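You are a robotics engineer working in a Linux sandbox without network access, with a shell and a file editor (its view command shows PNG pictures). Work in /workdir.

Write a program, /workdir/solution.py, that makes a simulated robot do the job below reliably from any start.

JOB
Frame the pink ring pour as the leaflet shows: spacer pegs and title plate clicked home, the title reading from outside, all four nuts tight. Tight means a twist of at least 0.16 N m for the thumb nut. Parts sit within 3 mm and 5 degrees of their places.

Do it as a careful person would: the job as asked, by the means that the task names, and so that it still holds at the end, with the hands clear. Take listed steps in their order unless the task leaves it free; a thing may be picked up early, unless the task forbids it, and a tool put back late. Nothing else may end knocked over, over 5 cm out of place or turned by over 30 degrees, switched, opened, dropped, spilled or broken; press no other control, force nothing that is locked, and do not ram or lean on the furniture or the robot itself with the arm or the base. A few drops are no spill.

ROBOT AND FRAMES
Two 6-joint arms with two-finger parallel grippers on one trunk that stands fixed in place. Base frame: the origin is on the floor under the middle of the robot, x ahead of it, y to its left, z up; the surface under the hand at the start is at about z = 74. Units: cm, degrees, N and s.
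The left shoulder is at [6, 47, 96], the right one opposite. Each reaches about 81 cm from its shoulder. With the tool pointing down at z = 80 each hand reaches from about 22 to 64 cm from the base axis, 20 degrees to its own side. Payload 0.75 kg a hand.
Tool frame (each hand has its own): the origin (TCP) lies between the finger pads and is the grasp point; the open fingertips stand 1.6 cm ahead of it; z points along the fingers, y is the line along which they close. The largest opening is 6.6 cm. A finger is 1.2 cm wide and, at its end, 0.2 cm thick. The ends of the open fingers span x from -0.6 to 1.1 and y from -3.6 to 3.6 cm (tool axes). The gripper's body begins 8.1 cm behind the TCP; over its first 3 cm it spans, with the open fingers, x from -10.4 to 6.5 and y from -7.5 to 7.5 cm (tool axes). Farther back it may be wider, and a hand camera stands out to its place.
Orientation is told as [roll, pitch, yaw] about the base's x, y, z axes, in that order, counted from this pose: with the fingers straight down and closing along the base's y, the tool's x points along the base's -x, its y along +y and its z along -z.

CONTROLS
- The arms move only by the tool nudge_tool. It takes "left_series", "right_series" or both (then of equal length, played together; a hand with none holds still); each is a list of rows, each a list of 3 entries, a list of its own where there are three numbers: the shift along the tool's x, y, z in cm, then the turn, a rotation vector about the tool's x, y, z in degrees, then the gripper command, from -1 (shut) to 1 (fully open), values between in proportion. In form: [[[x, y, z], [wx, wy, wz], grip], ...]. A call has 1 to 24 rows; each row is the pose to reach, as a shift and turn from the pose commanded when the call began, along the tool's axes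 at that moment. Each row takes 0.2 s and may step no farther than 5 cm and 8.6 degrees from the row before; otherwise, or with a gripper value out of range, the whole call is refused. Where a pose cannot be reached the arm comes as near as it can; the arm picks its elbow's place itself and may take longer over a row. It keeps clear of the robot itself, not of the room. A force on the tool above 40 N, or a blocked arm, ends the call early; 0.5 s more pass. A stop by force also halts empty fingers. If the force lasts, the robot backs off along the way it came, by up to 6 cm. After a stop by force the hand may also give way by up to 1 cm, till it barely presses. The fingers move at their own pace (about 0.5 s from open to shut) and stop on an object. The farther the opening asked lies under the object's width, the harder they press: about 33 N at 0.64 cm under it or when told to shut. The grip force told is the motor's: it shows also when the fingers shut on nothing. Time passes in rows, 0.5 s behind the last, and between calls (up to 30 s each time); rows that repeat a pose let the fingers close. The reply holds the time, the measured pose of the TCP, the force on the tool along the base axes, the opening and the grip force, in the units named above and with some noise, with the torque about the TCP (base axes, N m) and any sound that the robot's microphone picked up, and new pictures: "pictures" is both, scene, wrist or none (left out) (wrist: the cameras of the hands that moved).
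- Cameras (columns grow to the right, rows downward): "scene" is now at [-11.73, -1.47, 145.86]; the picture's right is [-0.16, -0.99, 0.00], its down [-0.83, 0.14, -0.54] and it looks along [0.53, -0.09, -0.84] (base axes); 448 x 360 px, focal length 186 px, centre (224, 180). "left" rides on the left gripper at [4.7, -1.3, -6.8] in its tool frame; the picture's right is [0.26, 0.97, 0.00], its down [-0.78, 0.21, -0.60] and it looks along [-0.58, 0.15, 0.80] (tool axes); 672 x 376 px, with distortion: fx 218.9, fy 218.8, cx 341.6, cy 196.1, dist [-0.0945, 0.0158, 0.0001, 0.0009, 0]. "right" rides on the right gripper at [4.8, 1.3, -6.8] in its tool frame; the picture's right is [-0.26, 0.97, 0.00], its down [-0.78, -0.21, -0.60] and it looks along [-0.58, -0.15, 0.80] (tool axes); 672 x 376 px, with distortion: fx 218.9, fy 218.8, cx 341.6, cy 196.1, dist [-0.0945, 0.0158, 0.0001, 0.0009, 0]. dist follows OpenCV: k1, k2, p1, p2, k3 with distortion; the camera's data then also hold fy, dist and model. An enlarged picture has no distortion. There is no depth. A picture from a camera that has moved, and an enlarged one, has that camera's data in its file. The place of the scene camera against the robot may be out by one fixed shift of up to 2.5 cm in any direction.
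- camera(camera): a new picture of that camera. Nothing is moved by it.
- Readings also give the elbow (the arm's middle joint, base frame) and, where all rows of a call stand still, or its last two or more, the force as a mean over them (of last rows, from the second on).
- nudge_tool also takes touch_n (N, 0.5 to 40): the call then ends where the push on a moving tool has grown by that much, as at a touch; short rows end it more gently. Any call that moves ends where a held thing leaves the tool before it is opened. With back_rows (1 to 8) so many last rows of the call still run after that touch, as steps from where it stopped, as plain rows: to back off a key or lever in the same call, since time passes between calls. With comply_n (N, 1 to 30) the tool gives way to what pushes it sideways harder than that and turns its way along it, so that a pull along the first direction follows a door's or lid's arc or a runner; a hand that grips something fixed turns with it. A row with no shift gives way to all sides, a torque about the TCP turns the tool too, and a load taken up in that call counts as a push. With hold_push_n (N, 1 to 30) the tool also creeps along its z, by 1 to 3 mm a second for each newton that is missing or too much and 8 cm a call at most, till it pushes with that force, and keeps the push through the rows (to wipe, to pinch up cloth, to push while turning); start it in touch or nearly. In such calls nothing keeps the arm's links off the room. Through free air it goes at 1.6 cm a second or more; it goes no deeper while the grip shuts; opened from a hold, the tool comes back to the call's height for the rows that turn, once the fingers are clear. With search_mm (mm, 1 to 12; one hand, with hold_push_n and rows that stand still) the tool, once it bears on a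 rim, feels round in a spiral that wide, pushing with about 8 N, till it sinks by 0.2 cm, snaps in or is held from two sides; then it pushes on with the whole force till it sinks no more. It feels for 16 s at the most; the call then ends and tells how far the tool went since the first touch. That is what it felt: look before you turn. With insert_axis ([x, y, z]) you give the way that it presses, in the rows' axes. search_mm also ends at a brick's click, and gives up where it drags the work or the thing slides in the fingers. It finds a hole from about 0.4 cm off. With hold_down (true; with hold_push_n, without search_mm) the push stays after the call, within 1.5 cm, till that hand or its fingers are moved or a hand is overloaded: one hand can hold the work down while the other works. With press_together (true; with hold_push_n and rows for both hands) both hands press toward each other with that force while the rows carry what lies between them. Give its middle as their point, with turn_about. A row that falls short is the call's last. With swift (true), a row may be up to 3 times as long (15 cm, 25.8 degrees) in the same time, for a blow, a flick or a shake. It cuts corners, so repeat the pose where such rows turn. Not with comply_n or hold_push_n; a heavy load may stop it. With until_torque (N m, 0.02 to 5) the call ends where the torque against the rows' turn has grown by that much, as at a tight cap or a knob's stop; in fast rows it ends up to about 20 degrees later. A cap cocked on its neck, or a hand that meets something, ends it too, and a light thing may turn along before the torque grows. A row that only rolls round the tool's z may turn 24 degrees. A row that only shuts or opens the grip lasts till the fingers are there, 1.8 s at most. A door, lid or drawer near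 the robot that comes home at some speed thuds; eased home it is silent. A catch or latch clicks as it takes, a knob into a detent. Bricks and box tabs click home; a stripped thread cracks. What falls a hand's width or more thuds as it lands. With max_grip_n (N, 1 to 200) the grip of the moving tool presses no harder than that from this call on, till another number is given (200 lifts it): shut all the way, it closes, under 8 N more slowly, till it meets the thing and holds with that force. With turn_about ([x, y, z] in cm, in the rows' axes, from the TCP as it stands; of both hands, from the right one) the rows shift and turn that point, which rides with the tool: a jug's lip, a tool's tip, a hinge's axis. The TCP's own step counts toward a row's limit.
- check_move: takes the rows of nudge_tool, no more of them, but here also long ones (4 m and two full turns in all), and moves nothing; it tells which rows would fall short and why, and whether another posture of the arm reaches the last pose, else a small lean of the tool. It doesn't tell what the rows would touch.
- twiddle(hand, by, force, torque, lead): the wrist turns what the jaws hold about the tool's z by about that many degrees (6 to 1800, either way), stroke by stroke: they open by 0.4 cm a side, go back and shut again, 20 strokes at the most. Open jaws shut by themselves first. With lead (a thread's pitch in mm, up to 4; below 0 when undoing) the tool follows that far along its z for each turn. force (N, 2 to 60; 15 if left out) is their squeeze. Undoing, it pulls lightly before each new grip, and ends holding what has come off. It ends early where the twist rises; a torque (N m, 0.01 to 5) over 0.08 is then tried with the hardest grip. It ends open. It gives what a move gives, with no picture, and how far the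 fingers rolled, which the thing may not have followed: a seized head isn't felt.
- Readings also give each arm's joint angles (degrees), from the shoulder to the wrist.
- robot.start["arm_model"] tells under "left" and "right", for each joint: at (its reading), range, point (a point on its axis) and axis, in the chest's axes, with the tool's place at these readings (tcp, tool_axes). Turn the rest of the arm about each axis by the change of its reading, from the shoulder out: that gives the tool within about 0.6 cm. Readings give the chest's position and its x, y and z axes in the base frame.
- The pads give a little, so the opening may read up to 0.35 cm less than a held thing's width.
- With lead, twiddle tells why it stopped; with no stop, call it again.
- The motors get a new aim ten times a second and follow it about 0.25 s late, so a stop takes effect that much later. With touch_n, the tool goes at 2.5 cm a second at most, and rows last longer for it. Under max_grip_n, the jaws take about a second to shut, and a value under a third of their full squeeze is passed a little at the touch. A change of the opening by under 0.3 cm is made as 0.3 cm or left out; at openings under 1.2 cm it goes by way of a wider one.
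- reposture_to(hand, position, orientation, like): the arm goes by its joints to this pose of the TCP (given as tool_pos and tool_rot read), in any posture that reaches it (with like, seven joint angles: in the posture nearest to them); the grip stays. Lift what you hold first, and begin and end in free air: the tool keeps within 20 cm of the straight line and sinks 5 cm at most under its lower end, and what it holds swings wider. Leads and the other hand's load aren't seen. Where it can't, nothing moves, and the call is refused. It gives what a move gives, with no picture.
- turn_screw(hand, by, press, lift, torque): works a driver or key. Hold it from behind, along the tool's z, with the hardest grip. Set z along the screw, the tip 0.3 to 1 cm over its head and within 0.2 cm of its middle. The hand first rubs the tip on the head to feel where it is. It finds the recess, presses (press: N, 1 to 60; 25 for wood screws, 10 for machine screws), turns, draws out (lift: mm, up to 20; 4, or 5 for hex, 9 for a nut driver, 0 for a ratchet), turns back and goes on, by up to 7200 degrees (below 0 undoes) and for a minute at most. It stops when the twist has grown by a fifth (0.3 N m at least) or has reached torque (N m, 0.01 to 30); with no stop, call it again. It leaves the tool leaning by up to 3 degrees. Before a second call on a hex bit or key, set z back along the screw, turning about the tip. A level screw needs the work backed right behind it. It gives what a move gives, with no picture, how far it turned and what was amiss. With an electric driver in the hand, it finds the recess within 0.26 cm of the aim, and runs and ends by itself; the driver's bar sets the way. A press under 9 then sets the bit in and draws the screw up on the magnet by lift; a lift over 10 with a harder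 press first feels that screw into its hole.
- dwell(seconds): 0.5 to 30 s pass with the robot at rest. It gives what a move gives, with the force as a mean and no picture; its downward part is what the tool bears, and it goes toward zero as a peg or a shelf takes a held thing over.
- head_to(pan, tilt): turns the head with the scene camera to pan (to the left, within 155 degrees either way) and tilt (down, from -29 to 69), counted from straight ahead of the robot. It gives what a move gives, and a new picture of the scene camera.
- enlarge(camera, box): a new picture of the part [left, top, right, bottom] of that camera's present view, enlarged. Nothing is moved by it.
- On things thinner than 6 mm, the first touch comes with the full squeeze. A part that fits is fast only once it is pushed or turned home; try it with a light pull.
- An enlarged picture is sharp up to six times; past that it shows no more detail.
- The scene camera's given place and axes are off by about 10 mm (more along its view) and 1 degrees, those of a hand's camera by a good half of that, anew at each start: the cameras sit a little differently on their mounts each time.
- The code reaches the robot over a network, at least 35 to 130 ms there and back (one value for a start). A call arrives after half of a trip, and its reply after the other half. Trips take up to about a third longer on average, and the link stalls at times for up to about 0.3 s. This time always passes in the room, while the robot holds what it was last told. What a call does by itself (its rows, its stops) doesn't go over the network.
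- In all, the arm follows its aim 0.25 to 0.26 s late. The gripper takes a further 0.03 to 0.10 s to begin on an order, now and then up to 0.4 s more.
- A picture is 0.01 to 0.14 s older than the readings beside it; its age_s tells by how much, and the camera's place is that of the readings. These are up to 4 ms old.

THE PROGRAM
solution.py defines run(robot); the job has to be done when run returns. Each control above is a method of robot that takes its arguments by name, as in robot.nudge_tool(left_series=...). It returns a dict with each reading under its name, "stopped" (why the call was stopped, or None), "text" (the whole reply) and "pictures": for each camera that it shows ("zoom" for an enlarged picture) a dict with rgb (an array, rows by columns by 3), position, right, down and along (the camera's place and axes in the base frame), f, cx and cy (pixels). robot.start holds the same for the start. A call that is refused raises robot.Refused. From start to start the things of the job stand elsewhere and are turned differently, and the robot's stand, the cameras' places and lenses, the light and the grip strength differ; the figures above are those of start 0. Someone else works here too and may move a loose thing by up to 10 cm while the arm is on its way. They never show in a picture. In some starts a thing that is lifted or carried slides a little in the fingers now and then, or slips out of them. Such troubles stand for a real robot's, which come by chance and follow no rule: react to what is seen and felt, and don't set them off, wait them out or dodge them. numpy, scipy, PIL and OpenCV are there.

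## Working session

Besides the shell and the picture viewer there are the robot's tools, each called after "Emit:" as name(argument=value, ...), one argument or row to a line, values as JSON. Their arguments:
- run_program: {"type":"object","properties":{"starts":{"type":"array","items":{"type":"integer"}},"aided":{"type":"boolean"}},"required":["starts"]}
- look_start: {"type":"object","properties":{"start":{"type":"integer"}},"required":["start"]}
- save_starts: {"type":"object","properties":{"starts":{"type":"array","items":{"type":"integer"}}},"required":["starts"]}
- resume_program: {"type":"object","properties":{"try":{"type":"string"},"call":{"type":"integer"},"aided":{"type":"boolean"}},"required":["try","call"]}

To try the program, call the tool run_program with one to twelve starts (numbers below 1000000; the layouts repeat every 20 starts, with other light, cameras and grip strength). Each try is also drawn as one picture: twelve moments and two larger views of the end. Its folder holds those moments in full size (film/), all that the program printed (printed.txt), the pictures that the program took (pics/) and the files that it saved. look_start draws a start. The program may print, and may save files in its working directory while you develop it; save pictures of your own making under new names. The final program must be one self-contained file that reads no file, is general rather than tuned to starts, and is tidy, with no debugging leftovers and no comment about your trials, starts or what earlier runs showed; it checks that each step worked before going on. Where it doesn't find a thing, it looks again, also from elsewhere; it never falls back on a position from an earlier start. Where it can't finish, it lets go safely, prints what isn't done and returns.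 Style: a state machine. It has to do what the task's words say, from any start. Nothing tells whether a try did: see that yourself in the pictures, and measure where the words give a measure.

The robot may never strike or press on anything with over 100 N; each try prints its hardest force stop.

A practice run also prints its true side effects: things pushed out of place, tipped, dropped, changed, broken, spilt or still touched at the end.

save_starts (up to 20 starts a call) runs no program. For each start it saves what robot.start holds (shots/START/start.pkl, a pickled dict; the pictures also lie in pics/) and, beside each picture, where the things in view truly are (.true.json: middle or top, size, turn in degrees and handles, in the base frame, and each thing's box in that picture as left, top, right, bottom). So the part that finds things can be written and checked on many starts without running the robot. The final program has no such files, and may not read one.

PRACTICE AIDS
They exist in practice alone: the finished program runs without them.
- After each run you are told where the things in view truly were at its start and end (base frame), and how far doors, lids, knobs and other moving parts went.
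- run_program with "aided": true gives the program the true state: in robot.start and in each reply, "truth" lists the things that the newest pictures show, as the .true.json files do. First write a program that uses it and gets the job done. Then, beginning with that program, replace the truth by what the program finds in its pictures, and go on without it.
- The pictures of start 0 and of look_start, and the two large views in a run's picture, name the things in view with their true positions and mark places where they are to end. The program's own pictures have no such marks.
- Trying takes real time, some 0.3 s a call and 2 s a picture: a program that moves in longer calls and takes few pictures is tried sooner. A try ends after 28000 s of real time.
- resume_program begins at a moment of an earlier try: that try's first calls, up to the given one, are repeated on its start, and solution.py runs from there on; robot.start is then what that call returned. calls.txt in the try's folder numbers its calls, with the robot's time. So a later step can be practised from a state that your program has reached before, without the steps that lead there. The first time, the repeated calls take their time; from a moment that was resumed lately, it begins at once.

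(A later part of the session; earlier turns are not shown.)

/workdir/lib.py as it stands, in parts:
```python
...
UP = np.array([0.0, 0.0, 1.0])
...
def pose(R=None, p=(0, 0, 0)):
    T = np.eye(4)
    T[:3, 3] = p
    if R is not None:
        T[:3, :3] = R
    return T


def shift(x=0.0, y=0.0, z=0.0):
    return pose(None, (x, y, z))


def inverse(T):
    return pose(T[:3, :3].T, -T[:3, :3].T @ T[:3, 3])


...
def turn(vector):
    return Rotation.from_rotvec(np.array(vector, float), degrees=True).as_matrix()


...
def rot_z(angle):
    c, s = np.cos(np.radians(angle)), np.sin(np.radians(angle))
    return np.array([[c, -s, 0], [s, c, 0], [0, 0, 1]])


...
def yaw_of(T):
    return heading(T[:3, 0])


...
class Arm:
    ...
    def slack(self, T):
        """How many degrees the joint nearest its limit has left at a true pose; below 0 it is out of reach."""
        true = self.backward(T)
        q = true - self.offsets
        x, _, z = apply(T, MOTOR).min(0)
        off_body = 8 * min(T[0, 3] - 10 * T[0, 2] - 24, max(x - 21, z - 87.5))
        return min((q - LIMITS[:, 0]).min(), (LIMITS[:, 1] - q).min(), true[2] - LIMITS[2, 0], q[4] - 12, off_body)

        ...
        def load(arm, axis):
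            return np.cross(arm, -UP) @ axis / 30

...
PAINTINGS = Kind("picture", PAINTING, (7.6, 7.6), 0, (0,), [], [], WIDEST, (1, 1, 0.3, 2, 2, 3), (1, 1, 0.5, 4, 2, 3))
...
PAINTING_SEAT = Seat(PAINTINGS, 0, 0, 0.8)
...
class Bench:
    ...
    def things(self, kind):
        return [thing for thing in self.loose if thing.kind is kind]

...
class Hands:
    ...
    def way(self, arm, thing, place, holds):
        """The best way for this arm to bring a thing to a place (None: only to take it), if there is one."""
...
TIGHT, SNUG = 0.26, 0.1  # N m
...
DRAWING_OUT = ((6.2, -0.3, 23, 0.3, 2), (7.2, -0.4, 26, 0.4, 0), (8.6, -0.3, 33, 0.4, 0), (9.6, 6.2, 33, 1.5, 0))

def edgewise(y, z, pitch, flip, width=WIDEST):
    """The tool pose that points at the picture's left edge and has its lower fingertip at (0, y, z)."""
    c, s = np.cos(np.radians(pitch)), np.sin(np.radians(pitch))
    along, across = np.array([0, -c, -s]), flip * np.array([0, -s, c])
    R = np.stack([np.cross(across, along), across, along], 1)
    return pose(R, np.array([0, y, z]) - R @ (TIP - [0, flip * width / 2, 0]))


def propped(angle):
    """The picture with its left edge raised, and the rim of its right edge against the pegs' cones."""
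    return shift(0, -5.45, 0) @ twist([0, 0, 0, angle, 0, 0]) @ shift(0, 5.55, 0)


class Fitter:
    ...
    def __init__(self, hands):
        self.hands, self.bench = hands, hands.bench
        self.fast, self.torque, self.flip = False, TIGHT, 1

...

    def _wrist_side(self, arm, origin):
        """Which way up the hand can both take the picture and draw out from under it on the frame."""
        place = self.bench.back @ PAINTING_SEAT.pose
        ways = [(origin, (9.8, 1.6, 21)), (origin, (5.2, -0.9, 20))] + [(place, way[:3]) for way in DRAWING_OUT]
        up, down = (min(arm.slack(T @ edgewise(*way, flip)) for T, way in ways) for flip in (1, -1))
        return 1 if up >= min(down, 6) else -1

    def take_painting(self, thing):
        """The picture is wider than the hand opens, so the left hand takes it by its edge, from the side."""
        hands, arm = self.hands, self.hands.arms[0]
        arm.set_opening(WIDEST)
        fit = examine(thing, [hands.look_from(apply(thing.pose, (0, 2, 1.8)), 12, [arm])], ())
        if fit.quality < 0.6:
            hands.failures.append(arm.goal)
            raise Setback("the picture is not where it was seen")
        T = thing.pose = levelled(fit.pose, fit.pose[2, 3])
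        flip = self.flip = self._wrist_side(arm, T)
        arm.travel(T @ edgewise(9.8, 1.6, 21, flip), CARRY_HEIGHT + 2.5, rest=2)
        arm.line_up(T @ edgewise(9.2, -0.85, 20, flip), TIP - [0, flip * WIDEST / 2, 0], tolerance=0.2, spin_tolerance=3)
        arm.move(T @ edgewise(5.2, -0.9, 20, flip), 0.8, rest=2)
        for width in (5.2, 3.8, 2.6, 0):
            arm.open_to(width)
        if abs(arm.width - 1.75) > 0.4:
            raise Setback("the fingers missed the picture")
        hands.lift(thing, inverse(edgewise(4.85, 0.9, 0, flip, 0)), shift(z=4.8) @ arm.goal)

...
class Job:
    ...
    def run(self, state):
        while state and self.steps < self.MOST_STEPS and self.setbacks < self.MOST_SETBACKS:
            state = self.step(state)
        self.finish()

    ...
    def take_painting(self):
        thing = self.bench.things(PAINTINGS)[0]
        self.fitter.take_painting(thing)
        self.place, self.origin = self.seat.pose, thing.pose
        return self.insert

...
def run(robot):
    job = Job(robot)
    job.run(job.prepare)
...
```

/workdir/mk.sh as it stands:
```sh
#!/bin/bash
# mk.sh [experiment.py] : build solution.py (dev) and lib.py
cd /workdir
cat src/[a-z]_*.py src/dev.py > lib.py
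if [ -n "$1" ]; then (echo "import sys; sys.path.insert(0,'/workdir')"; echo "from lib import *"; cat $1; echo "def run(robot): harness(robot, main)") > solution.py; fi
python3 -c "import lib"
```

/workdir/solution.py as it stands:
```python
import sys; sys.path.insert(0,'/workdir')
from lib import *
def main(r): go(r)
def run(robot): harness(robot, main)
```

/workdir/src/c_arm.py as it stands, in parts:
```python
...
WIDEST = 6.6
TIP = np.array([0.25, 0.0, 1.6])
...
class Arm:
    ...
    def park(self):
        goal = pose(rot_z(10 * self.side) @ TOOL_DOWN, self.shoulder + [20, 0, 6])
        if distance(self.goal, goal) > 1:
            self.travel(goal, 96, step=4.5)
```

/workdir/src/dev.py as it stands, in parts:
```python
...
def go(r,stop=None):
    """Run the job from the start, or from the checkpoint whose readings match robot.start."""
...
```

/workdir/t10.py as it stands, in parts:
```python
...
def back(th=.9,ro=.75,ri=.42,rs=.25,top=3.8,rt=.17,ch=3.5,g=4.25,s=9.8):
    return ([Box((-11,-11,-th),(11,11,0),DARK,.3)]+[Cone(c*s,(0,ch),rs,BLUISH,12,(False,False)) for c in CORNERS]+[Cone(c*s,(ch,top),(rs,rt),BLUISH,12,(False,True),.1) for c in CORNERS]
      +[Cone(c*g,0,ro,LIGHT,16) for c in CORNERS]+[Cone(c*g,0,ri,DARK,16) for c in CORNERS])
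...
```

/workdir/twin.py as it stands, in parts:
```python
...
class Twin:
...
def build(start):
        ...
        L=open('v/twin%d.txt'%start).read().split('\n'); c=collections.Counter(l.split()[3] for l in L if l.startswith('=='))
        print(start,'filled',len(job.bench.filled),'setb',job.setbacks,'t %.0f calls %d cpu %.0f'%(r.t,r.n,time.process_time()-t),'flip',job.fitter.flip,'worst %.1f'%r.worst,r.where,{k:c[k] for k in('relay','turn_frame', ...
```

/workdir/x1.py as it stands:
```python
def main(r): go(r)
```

```bash
cd /workdir; python3 - <<'EOF'
import json
for s in (15,17):
    print(s,[(t['name'][:9],t['centre']) for t in json.load(open('/workdir/shots/%d/pics/000_scene.true.json'%s))['things'] if 'nut' in t['name']])
EOF
grep -l "#371 599s" runs/034*/out.txt; grep -B8 -A3 "#371 599s" runs/034*/out.txt | cut -c1-220;  grep -B3 -A3 "#262 406s nudge" runs/034*/out.txt | cut -c1-220
cat > t20.py <<'EOF'
from twin import *
import twin
old=Twin.nudge_tool
def nt(s,**k):
    w=s.worst; s.worst=99; r=old(s,**k)
    if s.worst<0.5:
        fr=[f.name for f in traceback.extract_stack() if f.filename.endswith('lib.py') and f.name not in('g','step','_dev_step','run','send','call','follow')]
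        print(s.n,'%.1f'%s.worst,s.where,fr,file=sys.stderr)
    s.worst=min(w,s.worst); return r
Twin.nudge_tool=nt
for start in map(int,sys.argv[1:]):
    r,job=build(start); print('start',start,file=sys.stderr)
    with contextlib.redirect_stdout(io.StringIO()): job.run(job.choose)
EOF
python3 t20.py 1 3 8 9 12 2>&1 | cut -c1-200
```

```text
15 [('thumb nut', [34.0, -8.7, 75.2]), ('thumb nut', [38.8, -17.2, 75.2])]
17 [('thumb nut', [28.7, -23.3, 75.2]), ('thumb nut', [32.5, -11.5, 75.2]), ('thumb nut', [33.1, -0.6, 75.2])]
runs/034_start2/out.txt
runs/034_start2/out.txt-  frame #353 q 0.85 [ 48.61  -4.38  75.7  -71.15   0.33] 0.0s
runs/034_start2/out.txt-== #353 560s turn_frame
runs/034_start2/out.txt-  grip 0.0s left [-9.8  -4.5   1.75] n 13/13
runs/034_start2/out.txt-  frame #356 q 0.83 [ 48.65  -4.33  75.74 -71.08   0.15] 0.0s
runs/034_start2/out.txt-  grasp left #362 tip [41.19  3.52 77.43] miss [-0.04  0.02  0.06] rot [ 0.07 -0.38 -0.17] F [-3.3  3.5  2.4] w 2.36
runs/034_start2/out.txt-  frame #364 q 0.73 [ 49.43  -7.65  75.68 -87.65   0.29] 0.2s
runs/034_start2/out.txt-  frame #366 q 0.59 [ 48.26  -8.44  75.71 -88.45   0.32] 0.2s
runs/034_start2/out.txt-  frame #368 q 0.61 [  71.33  -15.62   75.73 -132.3     0.06] 0.6s
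runs/034_start2/out.txt:    #371 599s nudge_tool: left hand out of reach, approached as far as the arm can: row 3 (row 3: joint 2 at its end (1 is at the shoulder); short by 0.4 cm and 1.0 degrees)
runs/034_start2/out.txt-turn_frame: the left arm was stopped: out of reach
runs/034_start2/out.txt:== #371 599s recover
runs/034_start2/out.txt-== #375 605s survey
runs/034_start2/out.txt-survey: the frame is not to be seen
runs/034_start2/out.txt-== #379 609s recover
runs/034_start0/out.txt-  lineup 1.12 #250 tip [47.03 -7.68 81.81] miss [ 0.01 -0.13 -0.28] rot [0.47 0.22 0.11] F [-2.1  1.7  0.9] w 1.73
runs/034_start0/out.txt-    bring #251 h 0.00 -> 0.09 F [-2.9  3.2  2.6]
runs/034_start0/out.txt-== #261 406s verify
runs/034_start0/out.txt:    #262 406s nudge_tool: left hand out of reach, approached as far as the arm can: row 1 (row 1: joint 6 at its end (1 is at the shoulder); short by 1.0 cm and 0.0 degrees)
runs/034_start0/out.txt-verify: the left arm was stopped: out of reach
runs/034_start0/out.txt-== #262 406s recover
runs/034_start0/out.txt-== #263 407s verify
start 1
180 -8.7 ('make_room', 'right', array([ 59.,  58.,  12.,   6.,  97., -29.])) ['make_room', 'survey', 'park', 'travel']
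start 3
58 -8.7 ('take', 'left', array([ 53.,  58.,  12.,   1., 100.,  -7.])) ['take', 'fetch', 'use', 'park', 'travel']
start 8
182 -8.7 ('make_room', 'right', array([ 58.,  58.,  12.,  -0., 108., -32.])) ['make_room', 'survey', 'park', 'travel']
312 -2.4 ('take', 'left', array([  45.,   55.,   19.,   -0.,  105., -135.])) ['take', 'fetch', 'use', 'park', 'travel']
start 9
58 -8.7 ('take', 'left', array([ 53.,  58.,  12.,   1., 100.,  -7.])) ['take', 'fetch', 'use', 'park', 'travel']
684 0.2 ('take', 'right', array([  32.,   54.,   21.,   10.,  112., -129.])) ['take', 'fetch', 'use', 'park', 'travel']
802 -8.7 ('take', 'right', array([  38.,   58.,   12.,   -0.,  109., -157.])) ['take', 'fetch', 'use', 'park', 'travel']
start 12
310 -5.7 ('take', 'left', array([  43.,   56.,   15.,   -0.,  107., -153.])) ['take', 'fetch', 'use', 'park', 'travel']
```

```bash
cd /workdir; sed -i 's/self.travel(goal, 96, step=4.5)/self.travel(goal, 88, step=4.5)/' src/c_arm.py; ./mk.sh x1.py; cat > t21.py <<'EOF'
from twin import *
def ew(y,z,pitch,flip,skew,width=WIDEST):
    along,across=turn((pitch,0,0))@rot_z(skew)@[0,-1,0],flip*turn((pitch,0,0))@UP
    R=np.stack([np.cross(across,along),across,along],1)
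    return pose(R,np.array([0,y,z])-R@(TIP-[0,flip*width/2,0]))
assert np.allclose(ew(5,1,20,1,0),edgewise(5,1,20,1))
for s in range(20):
    r,job=build(s); a=job.arms[0]; b=job.bench; T=b.things(PAINTINGS)[0].pose; place=b.back@PAINTING_SEAT.pose
    out=[]
    for flip in (1,-1):
        for skew in (-10,0,10,20):
            held=inverse(ew(4.85,.9,0,flip,skew,0))
            path=[T@ew(9.8,1.6,21,flip,skew),T@ew(5.2,-.9,20,flip,skew),shift(z=4.4)@place@propped(19)@inverse(held),place@propped(19)@inverse(held)]+[place@ew(*w[:3],flip,skew) for w in DRAWING_OUT]
            out.append(min(map(a.slack,path)))
    print(s,b.back[:2,3],'%.0f'%yaw_of(b.back),np.array(out).round())
EOF
python3 t21.py
```

```text
0 [ 46.8 -11. ] 0 [-6.  1. 12.  7.  0.  7. 11.  8.]
1 [45.8 10.3] 0 [14. 18. 22. 24. 13. 18. 21. 24.]
2 [46.8 -6. ] 0 [ 1.  9. 16. 12.  6. 12. 16. 13.]
3 [46.8 -6. ] 0 [ 1.  9. 16. 12.  6. 12. 16. 13.]
4 [ 51.1 -10.6] 0 [ -9.  -6.   3.  10. -12.   0.   6.  10.]
5 [51.8  4. ] 0 [ 6. 12. 16. 20.  5. 11. 16. 19.]
6 [51.3 -8.1] 0 [-10.  -2.   8.  12.  -6.   3.   9.  12.]
7 [46.8 -6. ] 0 [ 1.  9. 16. 12.  6. 12. 16. 13.]
8 [46.8  4. ] 0 [13. 18. 22. 22. 13. 18. 21. 23.]
9 [46.8 -6. ] 0 [ 1.  9. 16. 12.  6. 12. 16. 13.]
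10 [ 46.8 -11. ] 0 [-6.  1. 12.  7.  0.  7. 11.  8.]
11 [46.8  4. ] 0 [13. 18. 22. 22. 13. 17. 21. 23.]
12 [46.  3.] -1 [13. 18. 22. 22. 13. 18. 21. 22.]
13 [ 46.8 -11. ] 0 [-6.  1. 12.  7.  0.  7. 11.  8.]
14 [46.8  4. ] 0 [13. 18. 22. 22. 13. 17. 21. 23.]
15 [51.8  4. ] 0 [ 6. 12. 17. 20.  5. 11. 16. 19.]
16 [46.8 -6. ] 0 [ 1.  9. 16. 12.  6. 12. 16. 13.]
17 [46.8 -6. ] 0 [ 1.  9. 16. 12.  6. 12. 16. 13.]
18 [51.8  9. ] 0 [ 5. 11. 16. 19.  4. 10. 15. 19.]
19 [46.8  4. ] 0 [13. 18. 22. 22. 13. 17. 21. 23.]
```

```bash
cd /workdir; python3 - <<'EOF'
J='src/j_fitting.py'
s=open(J).read()
a=s.index("def edgewise("); b=s.index("def propped(")
s=s[:a]+'''def edgewise(y, z, pitch, skew, width=WIDEST):
    """The tool pose that points at the picture's left edge and has its lower fingertip at (0, y, z)."""
    R = turn((pitch, 0, 0)) @ rot_z(skew) @ turn((90, 0, 0))
    return pose(R, np.array([0, y, z + 1.5 * R[2, 0]]) - R @ (TIP - [0, width / 2, 0]))


'''+s[b:]
a=s.index("    def _wrist_side("); b=s.index("    def take_painting(")
s=s[:a]+'''    def _best_skew(self, arm, origin):
        """How far askew the hand must come so as to reach both the picture and its place."""
        place = self.bench.back @ PAINTING_SEAT.pose
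        ways = [(origin, (9.8, 1.6, 21)), (origin, (5.2, -0.9, 20))] + [(place, way[:3]) for way in DRAWING_OUT]
        return max((0, 5, 10, 15), key=lambda skew: min(9, *(arm.slack(T @ edgewise(*way, skew)) for T, way in ways)))

'''+s[b:]
s=s.replace("flip = self.flip = self._wrist_side(arm, T)","skew = self.skew = self._best_skew(arm, T)").replace("self.fast, self.torque, self.flip = False, TIGHT, 1","self.fast, self.torque, self.skew = False, TIGHT, 0")
s=s.replace("TIP - [0, flip * WIDEST / 2, 0]","TIP - [0, WIDEST / 2, 0]").replace("flip","skew")
open(J,'w').write(s)
EOF
sed -i 's/job.fitter.flip/job.fitter.skew/; s/'"'"'flip'"'"'/'"'"'skew'"'"'/' twin.py; ./mk.sh x1.py; sed -n '/def _best_skew/,/def nudge_painting/p' src/j_fitting.py; python3 - <<'EOF'
from lib import *
print(edgewise(5,1,20,0))
c, s = np.cos(np.radians(20)), np.sin(np.radians(20))
along, across = np.array([0, -c, -s]), np.array([0, -s, c]); print(np.stack([np.cross(across, along), across, along], 1))
print(edgewise(5,1,20,15))
EOF
(python3 twin.py 0 2 > v/tw1.txt 2>&1 &) ; python3 twin.py 4 6 > v/tw2.txt 2>&1; sleep 3; cat v/tw1.txt v/tw2.txt | cut -c1-420
```

```text
    def _best_skew(self, arm, origin):
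        """How far askew the hand must come so as to reach both the picture and its place."""
        place = self.bench.back @ PAINTING_SEAT.pose
        ways = [(origin, (9.8, 1.6, 21)), (origin, (5.2, -0.9, 20))] + [(place, way[:3]) for way in DRAWING_OUT]
        return max((0, 5, 10, 15), key=lambda skew: min(9, *(arm.slack(T @ edgewise(*way, skew)) for T, way in ways)))

    def take_painting(self, thing):
        """The picture is wider than the hand opens, so the left hand takes it by its edge, from the side."""
        hands, arm = self.hands, self.hands.arms[0]
        arm.set_opening(WIDEST)
        fit = examine(thing, [hands.look_from(apply(thing.pose, (0, 2, 1.8)), 12, [arm])], ())
        if fit.quality < 0.6:
            hands.failures.append(arm.goal)
            raise Setback("the picture is not where it was seen")
        T = thing.pose = levelled(fit.pose, fit.pose[2, 3])
        skew = self.skew = self._best_skew(arm, T)
        arm.travel(T @ edgewise(9.8, 1.6, 21, skew), CARRY_HEIGHT + 2.5, rest=2)
        arm.line_up(T @ edgewise(9.2, -0.85, 20, skew), TIP - [0, WIDEST / 2, 0], tolerance=0.2, spin_tolerance=3)
        arm.move(T @ edgewise(5.2, -0.9, 20, skew), 0.8, rest=2)
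        for width in (5.2, 3.8, 2.6, 0):
            arm.open_to(width)
        if abs(arm.width - 1.75) > 0.4:
            raise Setback("the fingers missed the picture")
        hands.lift(thing, inverse(edgewise(4.85, 0.9, 0, skew, 0)), shift(z=4.8) @ arm.goal)

    def _insert_painting(self, place):
        target, _ = self.hands.hover(place @ propped(19), 4.4)
        self.hands.line_up(target, 1.3, (0, -5.55, 0), 0.8)
        self.lay_painting(target @ inverse(propped(19)))
        return True

    def lay_painting(self, place):
        """Set the picture's right edge down, lower its left edge, and draw the lower finger out from under it."""
        hands, arm = self.hands, self.hands.arm
        hands.bring(place @ propped(19), 0, 0.3)
        lower, higher = (apply(place @ propped(angle), (0, 5.5, 0.9)) for angle in (12, 19))
        arm.move(shift(*lower - higher) @ arm.goal, 0.3, rest=2)
        hands.thing = None
        for width in (2.4, 3.2, 4.2, 5.4, WIDEST):
            arm.open_to(width)
        for y, z, pitch, step, rest in DRAWING_OUT:
            arm.move(place @ edgewise(y, z, pitch, self.skew), step, rest)

    def nudge_painting(self, seen):
[[ 1.    0.    0.   -0.25]
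 [ 0.   -0.34 -0.94  5.37]
 [ 0.    0.94 -0.34  4.65]
 [ 0.    0.    0.    1.  ]]
[[ 1.    0.    0.  ]
 [ 0.   -0.34 -0.94]
 [ 0.    0.94 -0.34]]
[[ 0.97 -0.    0.26 -0.66]
 [ 0.24 -0.34 -0.91  5.26]
 [ 0.09  0.94 -0.33  4.74]
 [ 0.    0.    0.    1.  ]]
0 filled 14 setb 0 t 1234 calls 802 cpu 24 skew 10 worst 7.1 ('take', 'right', array([ 49.,  14., 111.,  -0.,  53., 163.])) {'relay': 2, 'turn_frame': 5, 'make_room': 4, 'take': 15, 'fasten': 4} ['The picture is framed.']
2 filled 14 setb 0 t 1223 calls 798 cpu 20 skew 0 worst 5.5 ('insert', 'left', array([48., 62., 46., -1., 49.,  3.])) {'relay': 1, 'turn_frame': 6, 'make_room': 3, 'take': 14, 'fasten': 4} ['The picture is framed.']
4 filled 14 setb 0 t 1310 calls 866 cpu 26 skew 15 worst 5.1 ('insert', 'right', array([39., 62., 43.,  2., 59., -7.])) {'relay': 2, 'turn_frame': 7, 'make_room': 5, 'take': 15, 'fasten': 4} ['The picture is framed.']
6 filled 14 setb 0 t 1307 calls 859 cpu 20 skew 15 worst 7.5 ('insert', 'right', array([40., 60., 50.,  3., 47., -6.])) {'relay': 2, 'turn_frame': 7, 'make_room': 4, 'take': 15, 'fasten': 4} ['The picture is framed.']
```

```bash
cd /workdir; cat > x1.py <<'EOF'
def main(r): go(r, stop=lambda job, name: job.setbacks > 6 or r.t > 2000)
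EOF
./mk.sh x1.py; cp -r src src_v3
```

```text
(no output)
```

Emit:
run_program(
  starts=[20,21,24,25,26,34,35,38,22,29,30,37],
)

```text
start 20: the program ran to its end; ended at 1742 s after 1056 calls; force stops 0; side effects: none; picture: runs/035_start20/film.png
truly, at the start (base frame, cm): frame back middle [46.8, -11.0, 77.0], turned -90.0 degrees; pink ring pour middle [49.8, 12.5, 77.9], turned -90.0 degrees; drilled rail middle [48.8, -49.9, 75.9], turned 172.0 degrees; plain rail middle [48.7, -27.0, 76.0], turned 180.0 degrees; plain rail middle [48.7, -32.6, 76.0], turned 180.0 degrees; plain rail middle [48.7, -43.8, 76.0], turned 180.0 degrees; spacer peg middle [37.8, 23.2, 75.9], turned 96.0 degrees; spacer peg middle [31.6, 27.6, 75.3], turned -103.0 degrees; spacer peg middle [30.9, 5.4, 75.9], turned -122.0 degrees; spacer peg middle [31.8, 0.9, 75.9], turned -92.0 degrees; thumb nut middle [28.8, -32.0, 75.2], turned 134.0 degrees; thumb nut middle [34.0, -49.7, 74.9], turned -66.0 degrees; thumb nut middle [30.2, -49.6, 75.0], turned -162.0 degrees; title plate middle [31.0, -18.4, 75.1], turned 66.0 degrees; framing work board middle [45.0, -11.0, 75.5], turned -90.0 degrees
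truly, at the end (base frame, cm): frame back middle [46.8, -11.6, 77.0], turned -93.0 degrees; pink ring pour middle [46.8, -11.6, 77.4], turned -92.0 degrees; drilled rail middle [36.9, -11.1, 77.1], turned -93.0 degrees; plain rail middle [56.6, -12.0, 77.1], turned -92.0 degrees; plain rail middle [47.3, -1.8, 77.1], turned -3.0 degrees; plain rail middle [46.3, -21.4, 77.1], turned -3.0 degrees; thumb nut middle [37.4, -1.4, 79.1], turned -90.0 degrees; thumb nut middle [57.0, -2.2, 79.1], turned 164.0 degrees; thumb nut middle [36.5, -21.0, 79.1], turned -113.0 degrees; title plate middle [36.9, -11.1, 78.5], turned -92.0 degrees
END steps 102 setbacks 2 t 1742 filled 14

start 21: the program ran to its end; ended at 1866 s after 1193 calls; force stops 0; side effects: none; picture: runs/035_start21/film.png
truly, at the start (base frame, cm): frame back middle [45.8, 10.3, 77.0], turned -90.0 degrees; pink ring pour middle [48.5, 33.8, 77.9], turned -90.0 degrees; drilled rail middle [47.9, -16.9, 76.0], turned -180.0 degrees; plain rail middle [47.8, -5.7, 76.0], turned -180.0 degrees; plain rail middle [47.9, -11.3, 76.0], turned -180.0 degrees; plain rail middle [48.0, -22.5, 76.0], turned -180.0 degrees; spacer peg middle [33.1, 27.2, 75.8], turned 41.0 degrees; spacer peg middle [35.6, 47.5, 75.9], turned -104.0 degrees; spacer peg middle [28.6, 47.5, 75.9], turned -8.0 degrees; thumb nut middle [28.0, -3.6, 75.2], turned -128.0 degrees; thumb nut middle [36.1, -30.2, 74.6], turned 81.0 degrees; thumb nut middle [32.2, -13.7, 75.2], turned -67.0 degrees; thumb nut middle [30.8, -21.4, 75.2], turned -91.0 degrees; title plate middle [30.4, 3.0, 75.1], turned -15.0 degrees; framing work board middle [44.0, 10.3, 75.5], turned -90.0 degrees; leaflet middle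 [76.2, 13.2, 87.3], turned -98.0 degrees
truly, at the end (base frame, cm): frame back middle [45.7, 11.2, 77.0], turned -85.0 degrees; pink ring pour middle [45.7, 11.2, 77.4], turned -86.0 degrees; drilled rail middle [35.9, 10.4, 77.1], turned -85.0 degrees; plain rail middle [55.5, 12.0, 77.1], turned -86.0 degrees; plain rail middle [46.5, 1.4, 77.1], turned -176.0 degrees; plain rail middle [44.9, 21.0, 77.1], turned -176.0 degrees; thumb nut middle [54.7, 21.8, 79.1], turned 36.0 degrees; thumb nut middle [56.3, 2.2, 79.1], turned -168.0 degrees; thumb nut middle [35.2, 20.2, 79.1], turned -138.0 degrees; thumb nut middle [36.7, 0.7, 79.1], turned -119.0 degrees; title plate middle [35.9, 10.4, 78.5], turned -85.0 degrees
END steps 119 setbacks 5 t 1866 filled 14

start 24: the program ran to its end; ended at 1831 s after 1149 calls; force stops 0; side effects: none; picture: runs/035_start24/film.png
truly, at the start (base frame, cm): frame back middle [51.1, -10.6, 77.0], turned -90.0 degrees; pink ring pour middle [53.9, 12.9, 77.9], turned -90.0 degrees; drilled rail middle [53.3, -37.8, 76.0], turned -180.0 degrees; plain rail middle [53.2, -26.6, 76.0], turned -180.0 degrees; plain rail middle [53.2, -32.2, 76.0], turned -180.0 degrees; plain rail middle [53.3, -43.4, 76.0], turned -180.0 degrees; spacer peg middle [50.6, 25.4, 75.9], turned -123.0 degrees; spacer peg middle [42.0, 24.7, 75.9], turned -61.0 degrees; spacer peg middle [36.5, 9.0, 75.9], turned -152.0 degrees; spacer peg middle [35.5, 3.9, 75.9], turned 158.0 degrees; thumb nut middle [33.9, -42.5, 75.2], turned 43.0 degrees; thumb nut middle [35.7, -22.5, 75.2], turned -53.0 degrees; thumb nut middle [51.3, -47.8, 75.2], turned 89.0 degrees; thumb nut middle [46.0, -50.4, 74.6], turned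 79.0 degrees; title plate middle [35.1, -8.5, 75.7], turned -31.0 degrees; framing work board middle [49.3, -10.6, 75.5], turned -90.0 degrees
truly, at the end (base frame, cm): frame back middle [51.2, -10.7, 77.0], turned -91.0 degrees; pink ring pour middle [51.2, -10.7, 77.4], turned -90.0 degrees; drilled rail middle [41.3, -10.5, 77.1], turned -91.0 degrees; plain rail middle [61.0, -10.8, 77.1], turned -91.0 degrees; plain rail middle [51.4, -0.8, 77.1], turned -1.0 degrees; plain rail middle [51.0, -20.5, 77.1], turned -1.0 degrees; thumb nut middle [41.5, -0.8, 79.1], turned 51.0 degrees; thumb nut middle [61.1, -1.1, 79.1], turned -97.0 degrees; thumb nut middle [41.2, -20.4, 79.1], turned 122.0 degrees; title plate middle [41.3, -10.5, 78.5], turned -91.0 degrees
END steps 104 setbacks 1 t 1830 filled 14

start 25: the program ran to its end; ended at 1803 s after 1183 calls; force stops 0; side effects: none; picture: runs/035_start25/film.png
truly, at the start (base frame, cm): frame back middle [51.8, 4.0, 77.0], turned -90.0 degrees; pink ring pour middle [54.8, 27.5, 77.9], turned -90.0 degrees; drilled rail middle [53.7, -23.2, 76.0], turned 180.0 degrees; plain rail middle [53.8, -12.0, 76.0], turned 180.0 degrees; plain rail middle [53.8, -17.6, 76.0], turned 180.0 degrees; plain rail middle [53.7, -28.8, 76.0], turned 180.0 degrees; spacer peg middle [42.1, 17.2, 75.8], turned -171.0 degrees; spacer peg middle [41.8, 42.8, 75.3], turned 107.0 degrees; spacer peg middle [35.6, 24.7, 75.9], turned 68.0 degrees; spacer peg middle [35.9, 11.1, 75.9], turned 2.0 degrees; thumb nut middle [35.6, 17.9, 75.2], turned -115.0 degrees; thumb nut middle [34.8, -11.2, 75.2], turned 118.0 degrees; thumb nut middle [61.6, -32.5, 75.2], turned -85.0 degrees; thumb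 nut middle [35.9, -4.7, 75.2], turned -34.0 degrees; title plate middle [41.9, 24.7, 75.7], turned -5.0 degrees; framing work board middle [50.0, 4.0, 75.5], turned -90.0 degrees
truly, at the end (base frame, cm): frame back middle [54.1, 6.0, 77.0], turned 123.0 degrees; pink ring pour middle [54.1, 5.9, 77.4], turned 124.0 degrees; drilled rail middle [62.3, 11.3, 77.1], turned 124.0 degrees; plain rail middle [46.0, 0.6, 77.1], turned 124.0 degrees; plain rail middle [59.6, -2.2, 77.1], turned -147.0 degrees; plain rail middle [48.7, 14.2, 77.2], turned -147.0 degrees; thumb nut middle [56.9, 19.6, 79.1], turned 109.0 degrees; thumb nut middle [67.7, 3.2, 79.1], turned 120.0 degrees; title plate middle [41.9, 24.7, 75.7], turned -5.0 degrees
END steps 113 setbacks 4 t 1803 filled 12

start 26: the program ran to its end; ended at 894 s after 611 calls; force stops 0; side effects: none; picture: runs/035_start26/film.png
truly, at the start (base frame, cm): frame back middle [51.3, -8.1, 77.0], turned -90.0 degrees; pink ring pour middle [54.2, 15.4, 77.9], turned -90.0 degrees; drilled rail middle [46.1, -35.4, 76.0], turned -179.0 degrees; plain rail middle [48.3, -24.1, 76.0], turned 176.0 degrees; plain rail middle [53.2, -29.7, 76.0], turned 180.0 degrees; plain rail middle [53.2, -40.9, 76.0], turned 180.0 degrees; spacer peg middle [38.6, 20.1, 75.8], turned 8.0 degrees; spacer peg middle [34.3, 15.7, 75.9], turned -158.0 degrees; spacer peg middle [46.4, 27.7, 75.9], turned -68.0 degrees; spacer peg middle [41.2, 7.6, 76.4], turned 90.0 degrees; thumb nut middle [37.7, -13.8, 75.2], turned -165.0 degrees; thumb nut middle [50.3, -49.6, 74.6], turned -160.0 degrees; thumb nut middle [35.3, -19.0, 75.2], turned -155.0 degrees; thumb nut middle [45.6, -49.6, 74.6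], turned -136.0 degrees; title plate middle [33.8, 0.0, 75.1], turned 97.0 degrees; framing work board middle [49.5, -8.1, 75.5], turned -90.0 degrees
truly, at the end (base frame, cm): frame back middle [49.0, -11.6, 77.0], turned 89.0 degrees; pink ring pour middle [49.0, -11.5, 77.4], turned 90.0 degrees; drilled rail middle [58.9, -11.6, 77.1], turned 89.0 degrees; plain rail middle [39.2, -11.5, 77.1], turned 90.0 degrees; plain rail middle [52.8, -29.6, 76.0], turned 179.0 degrees; plain rail middle [49.2, -1.7, 77.1], turned 179.0 degrees; thumb nut middle [35.0, -26.4, 75.2], turned -134.0 degrees; thumb nut middle [35.3, -19.0, 75.2], turned -155.0 degrees; thumb nut middle [45.6, -49.6, 74.6], turned -136.0 degrees; title plate middle [33.8, 0.0, 75.1], turned 97.0 degrees; framing work board middle [49.5, -8.1, 75.5], turned -90.0 degrees; leaflet middle [79.1, -0.2, 87.3], turned -86.0 degrees
END steps 74 setbacks 7 t 894 filled 8

start 34: the program ran to its end; ended at 1916 s after 1265 calls; force stops 0; side effects: none; picture: runs/035_start34/film.png
truly, at the start (base frame, cm): frame back middle [46.8, 4.0, 77.0], turned -90.0 degrees; pink ring pour middle [49.7, 27.5, 77.9], turned -90.0 degrees; drilled rail middle [48.8, -23.2, 76.0], turned -180.0 degrees; plain rail middle [48.8, -12.0, 76.0], turned -180.0 degrees; plain rail middle [48.8, -17.6, 76.0], turned -180.0 degrees; plain rail middle [48.8, -28.8, 76.0], turned -180.0 degrees; spacer peg middle [32.8, 36.3, 75.9], turned 121.0 degrees; spacer peg middle [46.1, 43.4, 75.2], turned -103.0 degrees; spacer peg middle [32.0, 16.9, 75.9], turned -123.0 degrees; spacer peg middle [29.4, 22.1, 75.9], turned 52.0 degrees; thumb nut middle [30.6, -13.1, 75.2], turned 7.0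 degrees; thumb nut middle [29.0, -16.9, 75.2], turned -90.0 degrees; thumb nut middle [54.0, -35.3, 74.6], turned 24.0 degrees; thumb nut middle [36.1, -32.9, 75.2], turned -2.0 degrees; title plate middle [32.6, 2.8, 75.2], turned 82.0 degrees; framing work board middle [45.0, 4.0, 75.5], turned -90.0 degrees
truly, at the end (base frame, cm): frame back middle [46.5, 4.0, 77.0], turned -90.0 degrees; pink ring pour middle [46.5, 4.0, 77.4], turned -90.0 degrees; drilled rail middle [36.7, 4.0, 77.1], turned -89.0 degrees; plain rail middle [56.4, 4.0, 77.1], turned -90.0 degrees; plain rail middle [46.4, 13.8, 77.1], turned 0.0 degrees; plain rail middle [46.6, -5.8, 77.1], turned 0.0 degrees; thumb nut middle [36.7, -5.8, 79.1], turned -155.0 degrees; thumb nut middle [56.3, 13.8, 79.1], turned 136.0 degrees; thumb nut middle [36.7, 13.8, 79.1], turned -33.0 degrees; title plate middle [36.7, 4.0, 78.5], turned -89.0 degrees
END steps 106 setbacks 2 t 1916 filled 14

start 35: the program ran to its end; ended at 1823 s after 1172 calls; force stops 0; side effects: none; picture: runs/035_start35/film.png
truly, at the start (base frame, cm): frame back middle [51.8, 4.0, 77.0], turned -90.0 degrees; pink ring pour middle [54.7, 27.5, 77.9], turned -90.0 degrees; drilled rail middle [53.8, -23.2, 76.0], turned -180.0 degrees; plain rail middle [53.8, -12.0, 76.0], turned -180.0 degrees; plain rail middle [53.8, -17.6, 76.0], turned -180.0 degrees; plain rail middle [53.8, -28.8, 76.0], turned -180.0 degrees; spacer peg middle [37.0, 34.1, 75.9], turned 31.0 degrees; spacer peg middle [54.8, 38.6, 75.9], turned -73.0 degrees; spacer peg middle [39.0, 23.6, 75.9], turned 133.0 degrees; spacer peg middle [41.3, 42.7, 75.3], turned 160.0 degrees; thumb nut middle [34.0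, -8.7, 75.2], turned -7.0 degrees; thumb nut middle [38.8, -17.2, 75.2], turned 170.0 degrees; thumb nut middle [55.5, -33.0, 75.2], turned -8.0 degrees; title plate middle [35.7, 7.5, 75.5], turned -63.0 degrees; framing work board middle [50.0, 4.0, 75.5], turned -90.0 degrees
truly, at the end (base frame, cm): frame back middle [50.8, -8.3, 77.0], turned -119.0 degrees; pink ring pour middle [50.8, -8.2, 77.4], turned -118.0 degrees; drilled rail middle [42.1, -3.6, 77.1], turned -119.0 degrees; plain rail middle [59.5, -12.9, 77.1], turned -119.0 degrees; plain rail middle [55.6, 0.4, 77.1], turned -29.0 degrees; plain rail middle [46.1, -16.9, 77.2], turned -28.0 degrees; thumb nut middle [37.5, -12.2, 79.1], turned 30.0 degrees; thumb nut middle [46.9, 5.0, 79.1], turned 69.0 degrees; title plate middle [35.4, 14.2, 75.1], turned -90.0 degrees
END steps 103 setbacks 2 t 1823 filled 12

start 38: the program ran to its end; ended at 2010 s after 1471 calls; force stops 0; side effects: none; picture: runs/035_start38/film.png
truly, at the start (base frame, cm): frame back middle [51.8, 9.0, 77.0], turned -90.0 degrees; pink ring pour middle [54.7, 32.5, 77.9], turned -90.0 degrees; drilled rail middle [53.8, -18.2, 76.0], turned -180.0 degrees; plain rail middle [53.8, -7.0, 76.0], turned -180.0 degrees; plain rail middle [53.8, -12.6, 76.0], turned -180.0 degrees; plain rail middle [53.8, -23.8, 76.0], turned -180.0 degrees; spacer peg middle [38.7, 42.3, 75.9], turned -145.0 degrees; spacer peg middle [37.4, 30.9, 75.9], turned -13.0 degrees; spacer peg middle [38.6, 48.2, 75.2], turned -156.0 degrees; spacer peg middle [45.5, 43.1, 75.9], turned -81.0 degrees; thumb nut middle [38.5, -8.8, 75.2], turned -169.0 degrees; thumb nut middle [37.2, 3.2, 75.2], turned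 -4.0 degrees; thumb nut middle [49.7, -30.4, 74.6], turned 46.0 degrees; thumb nut middle [41.9, -27.7, 75.2], turned 46.0 degrees; title plate middle [35.1, 11.4, 75.1], turned -118.0 degrees; framing work board middle [50.0, 9.0, 75.5], turned -90.0 degrees
truly, at the end (base frame, cm): frame back middle [64.6, 18.1, 76.9], turned -90.0 degrees; pink ring pour middle [54.3, 35.8, 77.9], turned -90.0 degrees; drilled rail middle [53.7, -18.0, 76.0], turned -180.0 degrees; plain rail middle [53.7, -6.8, 76.0], turned -180.0 degrees; plain rail middle [53.7, -12.4, 76.0], turned -180.0 degrees; plain rail middle [53.7, -23.6, 76.0], turned -180.0 degrees; spacer peg middle [66.0, 12.9, 76.6], turned 84.0 degrees; spacer peg middle [60.4, 22.3, 76.3], turned 11.0 degrees; spacer peg middle [64.0, 13.5, 76.7], turned -120.0 degrees; spacer peg middle [60.4, 13.8, 76.2], turned -83.0 degrees; thumb nut middle [37.1, 3.3, 75.2], turned -4.0 degrees; thumb nut middle [49.7, -30.4, 74.6], turned 46.0 degrees; title plate middle [35.0, 11.5, 75.1], turned -118.0 degrees; framing work board middle [49.9, 9.1, 75.5], turned -90.0 degrees; leaflet middle [88.8, -0.6, 87.3], turned -106.0 degrees
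END steps 130 setbacks 5 t 2010 filled 1

start 22: the program ran to its end; ended at 930 s after 591 calls; force stops 0; side effects: none; picture: runs/035_start22/film.png
truly, at the start (base frame, cm): frame back middle [46.8, -6.0, 77.0], turned -90.0 degrees; pink ring pour middle [49.8, 17.5, 77.9], turned -90.0 degrees; drilled rail middle [48.8, -33.2, 76.0], turned -180.0 degrees; plain rail middle [48.8, -22.0, 76.0], turned -180.0 degrees; plain rail middle [48.8, -27.6, 76.0], turned -180.0 degrees; plain rail middle [48.8, -38.8, 76.0], turned -180.0 degrees; spacer peg middle [30.8, 6.7, 75.9], turned -129.0 degrees; spacer peg middle [42.0, 32.3, 75.3], turned 30.0 degrees; spacer peg middle [30.8, 16.7, 75.9], turned 145.0 degrees; spacer peg middle [34.4, 21.7, 75.8], turned -53.0 degrees; thumb nut middle [30.0, -20.0, 75.2], turned 71.0 degrees; thumb nut middle [46.1, -45.3, 74.6], turned -128.0 degrees; thumb nut middle [31.7, -13.2, 75.2], turned -54.0 degrees; thumb nut middle [31.0, -45.3, 74.6], turned 6.0 degrees; title plate middle [30.5, -1.7, 75.1], turned -98.0 degrees; framing work board middle [45.0, -6.0, 75.5], turned -90.0 degrees
truly, at the end (base frame, cm): frame back middle [45.7, -8.0, 77.0], turned 103.0 degrees; pink ring pour middle [45.7, -8.0, 77.4], turned 104.0 degrees; drilled rail middle [55.3, -5.7, 77.1], turned 103.0 degrees; plain rail middle [36.1, -10.3, 77.1], turned 103.0 degrees; plain rail middle [48.0, -17.6, 77.1], turned -167.0 degrees; plain rail middle [43.4, 1.5, 77.1], turned -167.0 degrees; thumb nut middle [30.0, -20.0, 75.2], turned 71.0 degrees; thumb nut middle [46.2, -45.5, 74.6], turned -130.0 degrees; thumb nut middle [31.7, -13.2, 75.2], turned -55.0 degrees; title plate middle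 [30.5, -1.7, 75.1], turned -99.0 degrees; framing work board middle [45.0, -6.0, 75.5], turned -90.0 degrees
END steps 76 setbacks 7 t 930 filled 9

start 29: the program ran to its end; ended at 1807 s after 1117 calls; force stops 0; side effects: none; picture: runs/035_start29/film.png
truly, at the start (base frame, cm): frame back middle [46.8, -6.0, 77.0], turned -90.0 degrees; pink ring pour middle [49.8, 17.5, 77.9], turned -90.0 degrees; drilled rail middle [42.1, -34.0, 76.0], turned 175.0 degrees; plain rail middle [48.8, -22.0, 76.0], turned -180.0 degrees; plain rail middle [48.8, -27.6, 76.0], turned -180.0 degrees; plain rail middle [48.8, -38.8, 76.0], turned -180.0 degrees; spacer peg middle [30.4, 15.6, 75.9], turned -122.0 degrees; spacer peg middle [29.3, 6.5, 75.9], turned 61.0 degrees; spacer peg middle [47.7, 30.1, 75.9], turned -13.0 degrees; spacer peg middle [34.7, 33.2, 75.2], turned 73.0 degrees; thumb nut middle [35.1, -23.8, 75.2], turned 8.0 degrees; thumb nut middle [33.2, -17.2, 75.2], turned -64.0 degrees; thumb nut middle [29.8, -29.0, 75.2], turned -166.0 degrees; thumb nut middle [58.2, -44.9, 74.9], turned 173.0 degrees; title plate middle [35.6, 7.5, 75.1], turned -176.0 degrees; framing work board middle [45.0, -6.0, 75.5], turned -90.0 degrees
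truly, at the end (base frame, cm): frame back middle [46.9, -6.0, 77.0], turned -90.0 degrees; pink ring pour middle [46.9, -6.0, 77.4], turned -90.0 degrees; drilled rail middle [37.1, -6.1, 77.1], turned -89.0 degrees; plain rail middle [56.8, -6.1, 77.1], turned -90.0 degrees; plain rail middle [46.8, 3.8, 77.1], turned 0.0 degrees; plain rail middle [47.0, -15.9, 77.1], turned 0.0 degrees; thumb nut middle [56.6, 3.8, 79.1], turned -162.0 degrees; thumb nut middle [37.0, 3.7, 79.1], turned -109.0 degrees; thumb nut middle [37.1, -15.9, 79.1], turned 111.0 degrees; title plate middle [37.1, -6.1, 78.5], turned -89.0 degrees
END steps 98 setbacks 1 t 1807 filled 14

start 30: the program ran to its end; ended at 1527 s after 954 calls; force stops 0; side effects: none; picture: runs/035_start30/film.png
truly, at the start (base frame, cm): frame back middle [46.8, -11.0, 77.0], turned -90.0 degrees; pink ring pour middle [49.7, 12.5, 77.9], turned -90.0 degrees; drilled rail middle [48.8, -38.2, 76.0], turned -180.0 degrees; plain rail middle [48.8, -27.0, 76.0], turned -180.0 degrees; plain rail middle [48.8, -32.6, 76.0], turned -180.0 degrees; plain rail middle [48.8, -43.8, 76.0], turned -180.0 degrees; spacer peg middle [30.9, 15.3, 75.9], turned -57.0 degrees; spacer peg middle [33.8, 9.8, 75.8], turned -163.0 degrees; spacer peg middle [29.6, 21.1, 75.9], turned -173.0 degrees; spacer peg middle [29.6, -13.9, 75.8], turned 36.0 degrees; thumb nut middle [29.4, -1.3, 75.2], turned 32.0 degrees; thumb nut middle [29.2, -42.9, 75.2], turned 75.0 degrees; thumb nut middle [31.4, -6.6, 75.2], turned -29.0 degrees; thumb nut middle [35.0, -44.1, 75.2], turned 90.0 degrees; title plate middle [31.4, -19.9, 75.1], turned -99.0 degrees; framing work board middle [45.0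, -11.0, 75.5], turned -90.0 degrees
truly, at the end (base frame, cm): frame back middle [48.2, -9.5, 77.0], turned -29.0 degrees; pink ring pour middle [48.2, -9.5, 77.5], turned -29.0 degrees; drilled rail middle [43.4, -18.1, 77.1], turned -30.0 degrees; plain rail middle [53.0, -0.9, 77.1], turned -29.0 degrees; plain rail middle [39.6, -4.7, 77.1], turned 60.0 degrees; plain rail middle [56.7, -14.4, 77.2], turned 61.0 degrees; thumb nut middle [44.5, 3.8, 79.1], turned 132.0 degrees; thumb nut middle [34.8, -13.3, 79.1], turned 161.0 degrees; title plate middle [31.4, -19.9, 75.1], turned -98.0 degrees
END steps 98 setbacks 4 t 1527 filled 12

start 37: the program ran to its end; ended at 1700 s after 1068 calls; force stops 0; side effects: none; picture: runs/035_start37/film.png
truly, at the start (base frame, cm): frame back middle [46.8, -6.0, 77.0], turned -90.0 degrees; pink ring pour middle [49.8, 17.5, 77.9], turned -90.0 degrees; drilled rail middle [48.8, -33.2, 76.0], turned -180.0 degrees; plain rail middle [48.8, -22.0, 76.0], turned -180.0 degrees; plain rail middle [48.8, -27.6, 76.0], turned -180.0 degrees; plain rail middle [48.8, -38.8, 76.0], turned -180.0 degrees; spacer peg middle [31.1, 22.0, 75.9], turned -54.0 degrees; spacer peg middle [29.9, 30.8, 75.9], turned 124.0 degrees; spacer peg middle [38.0, 31.4, 75.9], turned -82.0 degrees; spacer peg middle [36.8, 9.7, 76.4], turned 90.0 degrees; thumb nut middle [28.7, -23.3, 75.2], turned -73.0 degrees; thumb nut middle [32.5, -11.5, 75.2], turned -73.0 degrees; thumb nut middle [33.1, -0.6, 75.2], turned -130.0 degrees; title plate middle [30.2, 10.1, 75.1], turned -134.0 degrees; framing work board middle [45.0, -6.0, 75.5], turned -90.0 degrees
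truly, at the end (base frame, cm): frame back middle [46.7, -6.1, 77.0], turned -90.0 degrees; pink ring pour middle [46.7, -6.1, 77.4], turned -90.0 degrees; drilled rail middle [36.9, -6.0, 77.1], turned -90.0 degrees; plain rail middle [56.5, -6.1, 77.1], turned -90.0 degrees; plain rail middle [46.6, 3.8, 77.1], turned 0.0 degrees; plain rail middle [46.8, -15.9, 77.1], turned 0.0 degrees; thumb nut middle [36.9, -15.9, 79.1], turned -173.0 degrees; thumb nut middle [36.8, 3.7, 79.1], turned -127.0 degrees; thumb nut middle [56.4, 3.8, 79.1], turned 139.0 degrees; title plate middle [36.9, -6.0, 78.5], turned -90.0 degrees
END steps 91 setbacks 0 t 1700 filled 14
```

```bash
cd /workdir; cat > sb.sh <<'EOF'
#!/bin/bash
# sb.sh run : list the setbacks
for d in runs/$1_start*; do echo "--- $d"; awk '/^== /{s=$2" "$3} /^[a-zA-Z_]+: |^Not done|^END|^stopped|Error/{print "   ",s,$0}' $d/out.txt | cut -c1-170; done
EOF
chmod +x sb.sh; ./sb.sh 035
```

```text
--- runs/035_start20
    #112 173s relay: the spacer peg is not where it was seen
    #303 486s take: the drilled rail is not where it was seen
    #1052 1733s END steps 102 setbacks 2 t 1742 filled 14
--- runs/035_start21
    #114 181s take: the spacer peg is not where it was seen
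    #125 193s take: the fingers missed the spacer peg
    #182 277s take: the left arm was stopped: out of reach
    #336 520s relay: the lower rail cannot be put aside
    #348 542s relay: the lower rail cannot be put aside
    #1189 1858s END steps 119 setbacks 5 t 1866 filled 14
--- runs/035_start22
    #175 279s take: the spacer peg is not where it was seen
    #190 306s relay: no spacer peg can be brought to its seat
    #306 505s make_room: the fingers missed the upper rail
    #328 537s make_room: the fingers missed the upper rail
    #348 566s make_room: the fingers missed the upper rail
    #369 598s make_room: the fingers missed the upper rail
    #579 912s take: the right arm was stopped: stopped in row 3 (right hand): the held thing left the tool; the commanded pose is now the measured one
    #591 930s stopped
    #591 930s END steps 76 setbacks 7 t 930 filled 9
--- runs/035_start24
    #293 473s make_room: the title plate is not where it was seen
    #1145 1822s END steps 104 setbacks 1 t 1830 filled 14
--- runs/035_start25
    #370 577s take: the fingers missed the upper rail
    #536 823s fasten: the right arm was stopped: stopped in row 22 (right hand): the held thing left the tool; the commanded pose is now the measured one
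    #654 1035s verify: the thumb nut is not on its seat
    #1114 1697s relay: no thumb nut can be brought to its seat
    #1181 1799s Not done: thumb nut, title plate.
    #1181 1799s END steps 113 setbacks 4 t 1803 filled 12
--- runs/035_start26
    #182 278s relay: the spacer peg is not where it was seen
    #309 483s insert: the right arm was stopped: stopped in row 4 (right hand): the held thing left the tool; the commanded pose is now the measured one
    #314 489s verify: the drilled rail is not on its seat
    #472 701s insert: the right arm was stopped: stopped in row 5 (right hand): the held thing left the tool; the commanded pose is now the measured one
    #477 706s verify: the lower rail is not on its seat
    #600 881s insert: the right arm was stopped: stopped in row 1 (right hand): the held thing left the tool; the commanded pose is now the measured one
    #608 890s verify: the upper rail is not on its seat
    #611 894s stopped
    #611 894s END steps 74 setbacks 7 t 894 filled 8
--- runs/035_start29
    #334 531s make_room: the title plate is not where it was seen
    #1112 1794s END steps 98 setbacks 1 t 1807 filled 14
--- runs/035_start30
    #85 135s take: the spacer peg is not where it was seen
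    #592 936s fasten: the right arm was stopped: stopped in row 12 (right hand): the held thing left the tool; the commanded pose is now the measured one
    #704 1132s fasten: the right arm was stopped: stopped in row 16 (right hand): the held thing left the tool; the commanded pose is now the measured one
    #863 1392s verify: the thumb nut is not on its seat
    #952 1524s Not done: thumb nut, title plate.
    #952 1524s END steps 98 setbacks 4 t 1527 filled 12
--- runs/035_start34
    #268 416s make_room: the title plate is not where it was seen
    #1014 1553s turn_frame: the frame does not get to where it is wanted
    #1261 1907s END steps 106 setbacks 2 t 1916 filled 14
--- runs/035_start35
    #711 1100s turn_frame: the frame does not get to where it is wanted
    #1081 1681s verify: the thumb nut is not on its seat
    #1170 1819s Not done: thumb nut, title plate.
    #1170 1819s END steps 103 setbacks 2 t 1823 filled 12
--- runs/035_start37
    #1063 1687s END steps 91 setbacks 0 t 1700 filled 14
--- runs/035_start38
    #54 86s take: the fingers missed the spacer peg
    #1005 1307s take: the spacer peg is not where it was seen
    #1064 1396s insert: the spacer peg does not go in
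    #1130 1501s insert: the spacer peg is not to be seen in the fingers
    #1182 1582s insert: the left arm was stopped: out of reach
    #1471 2010s stopped
    #1471 2010s END steps 130 setbacks 5 t 2010 filled 1
```

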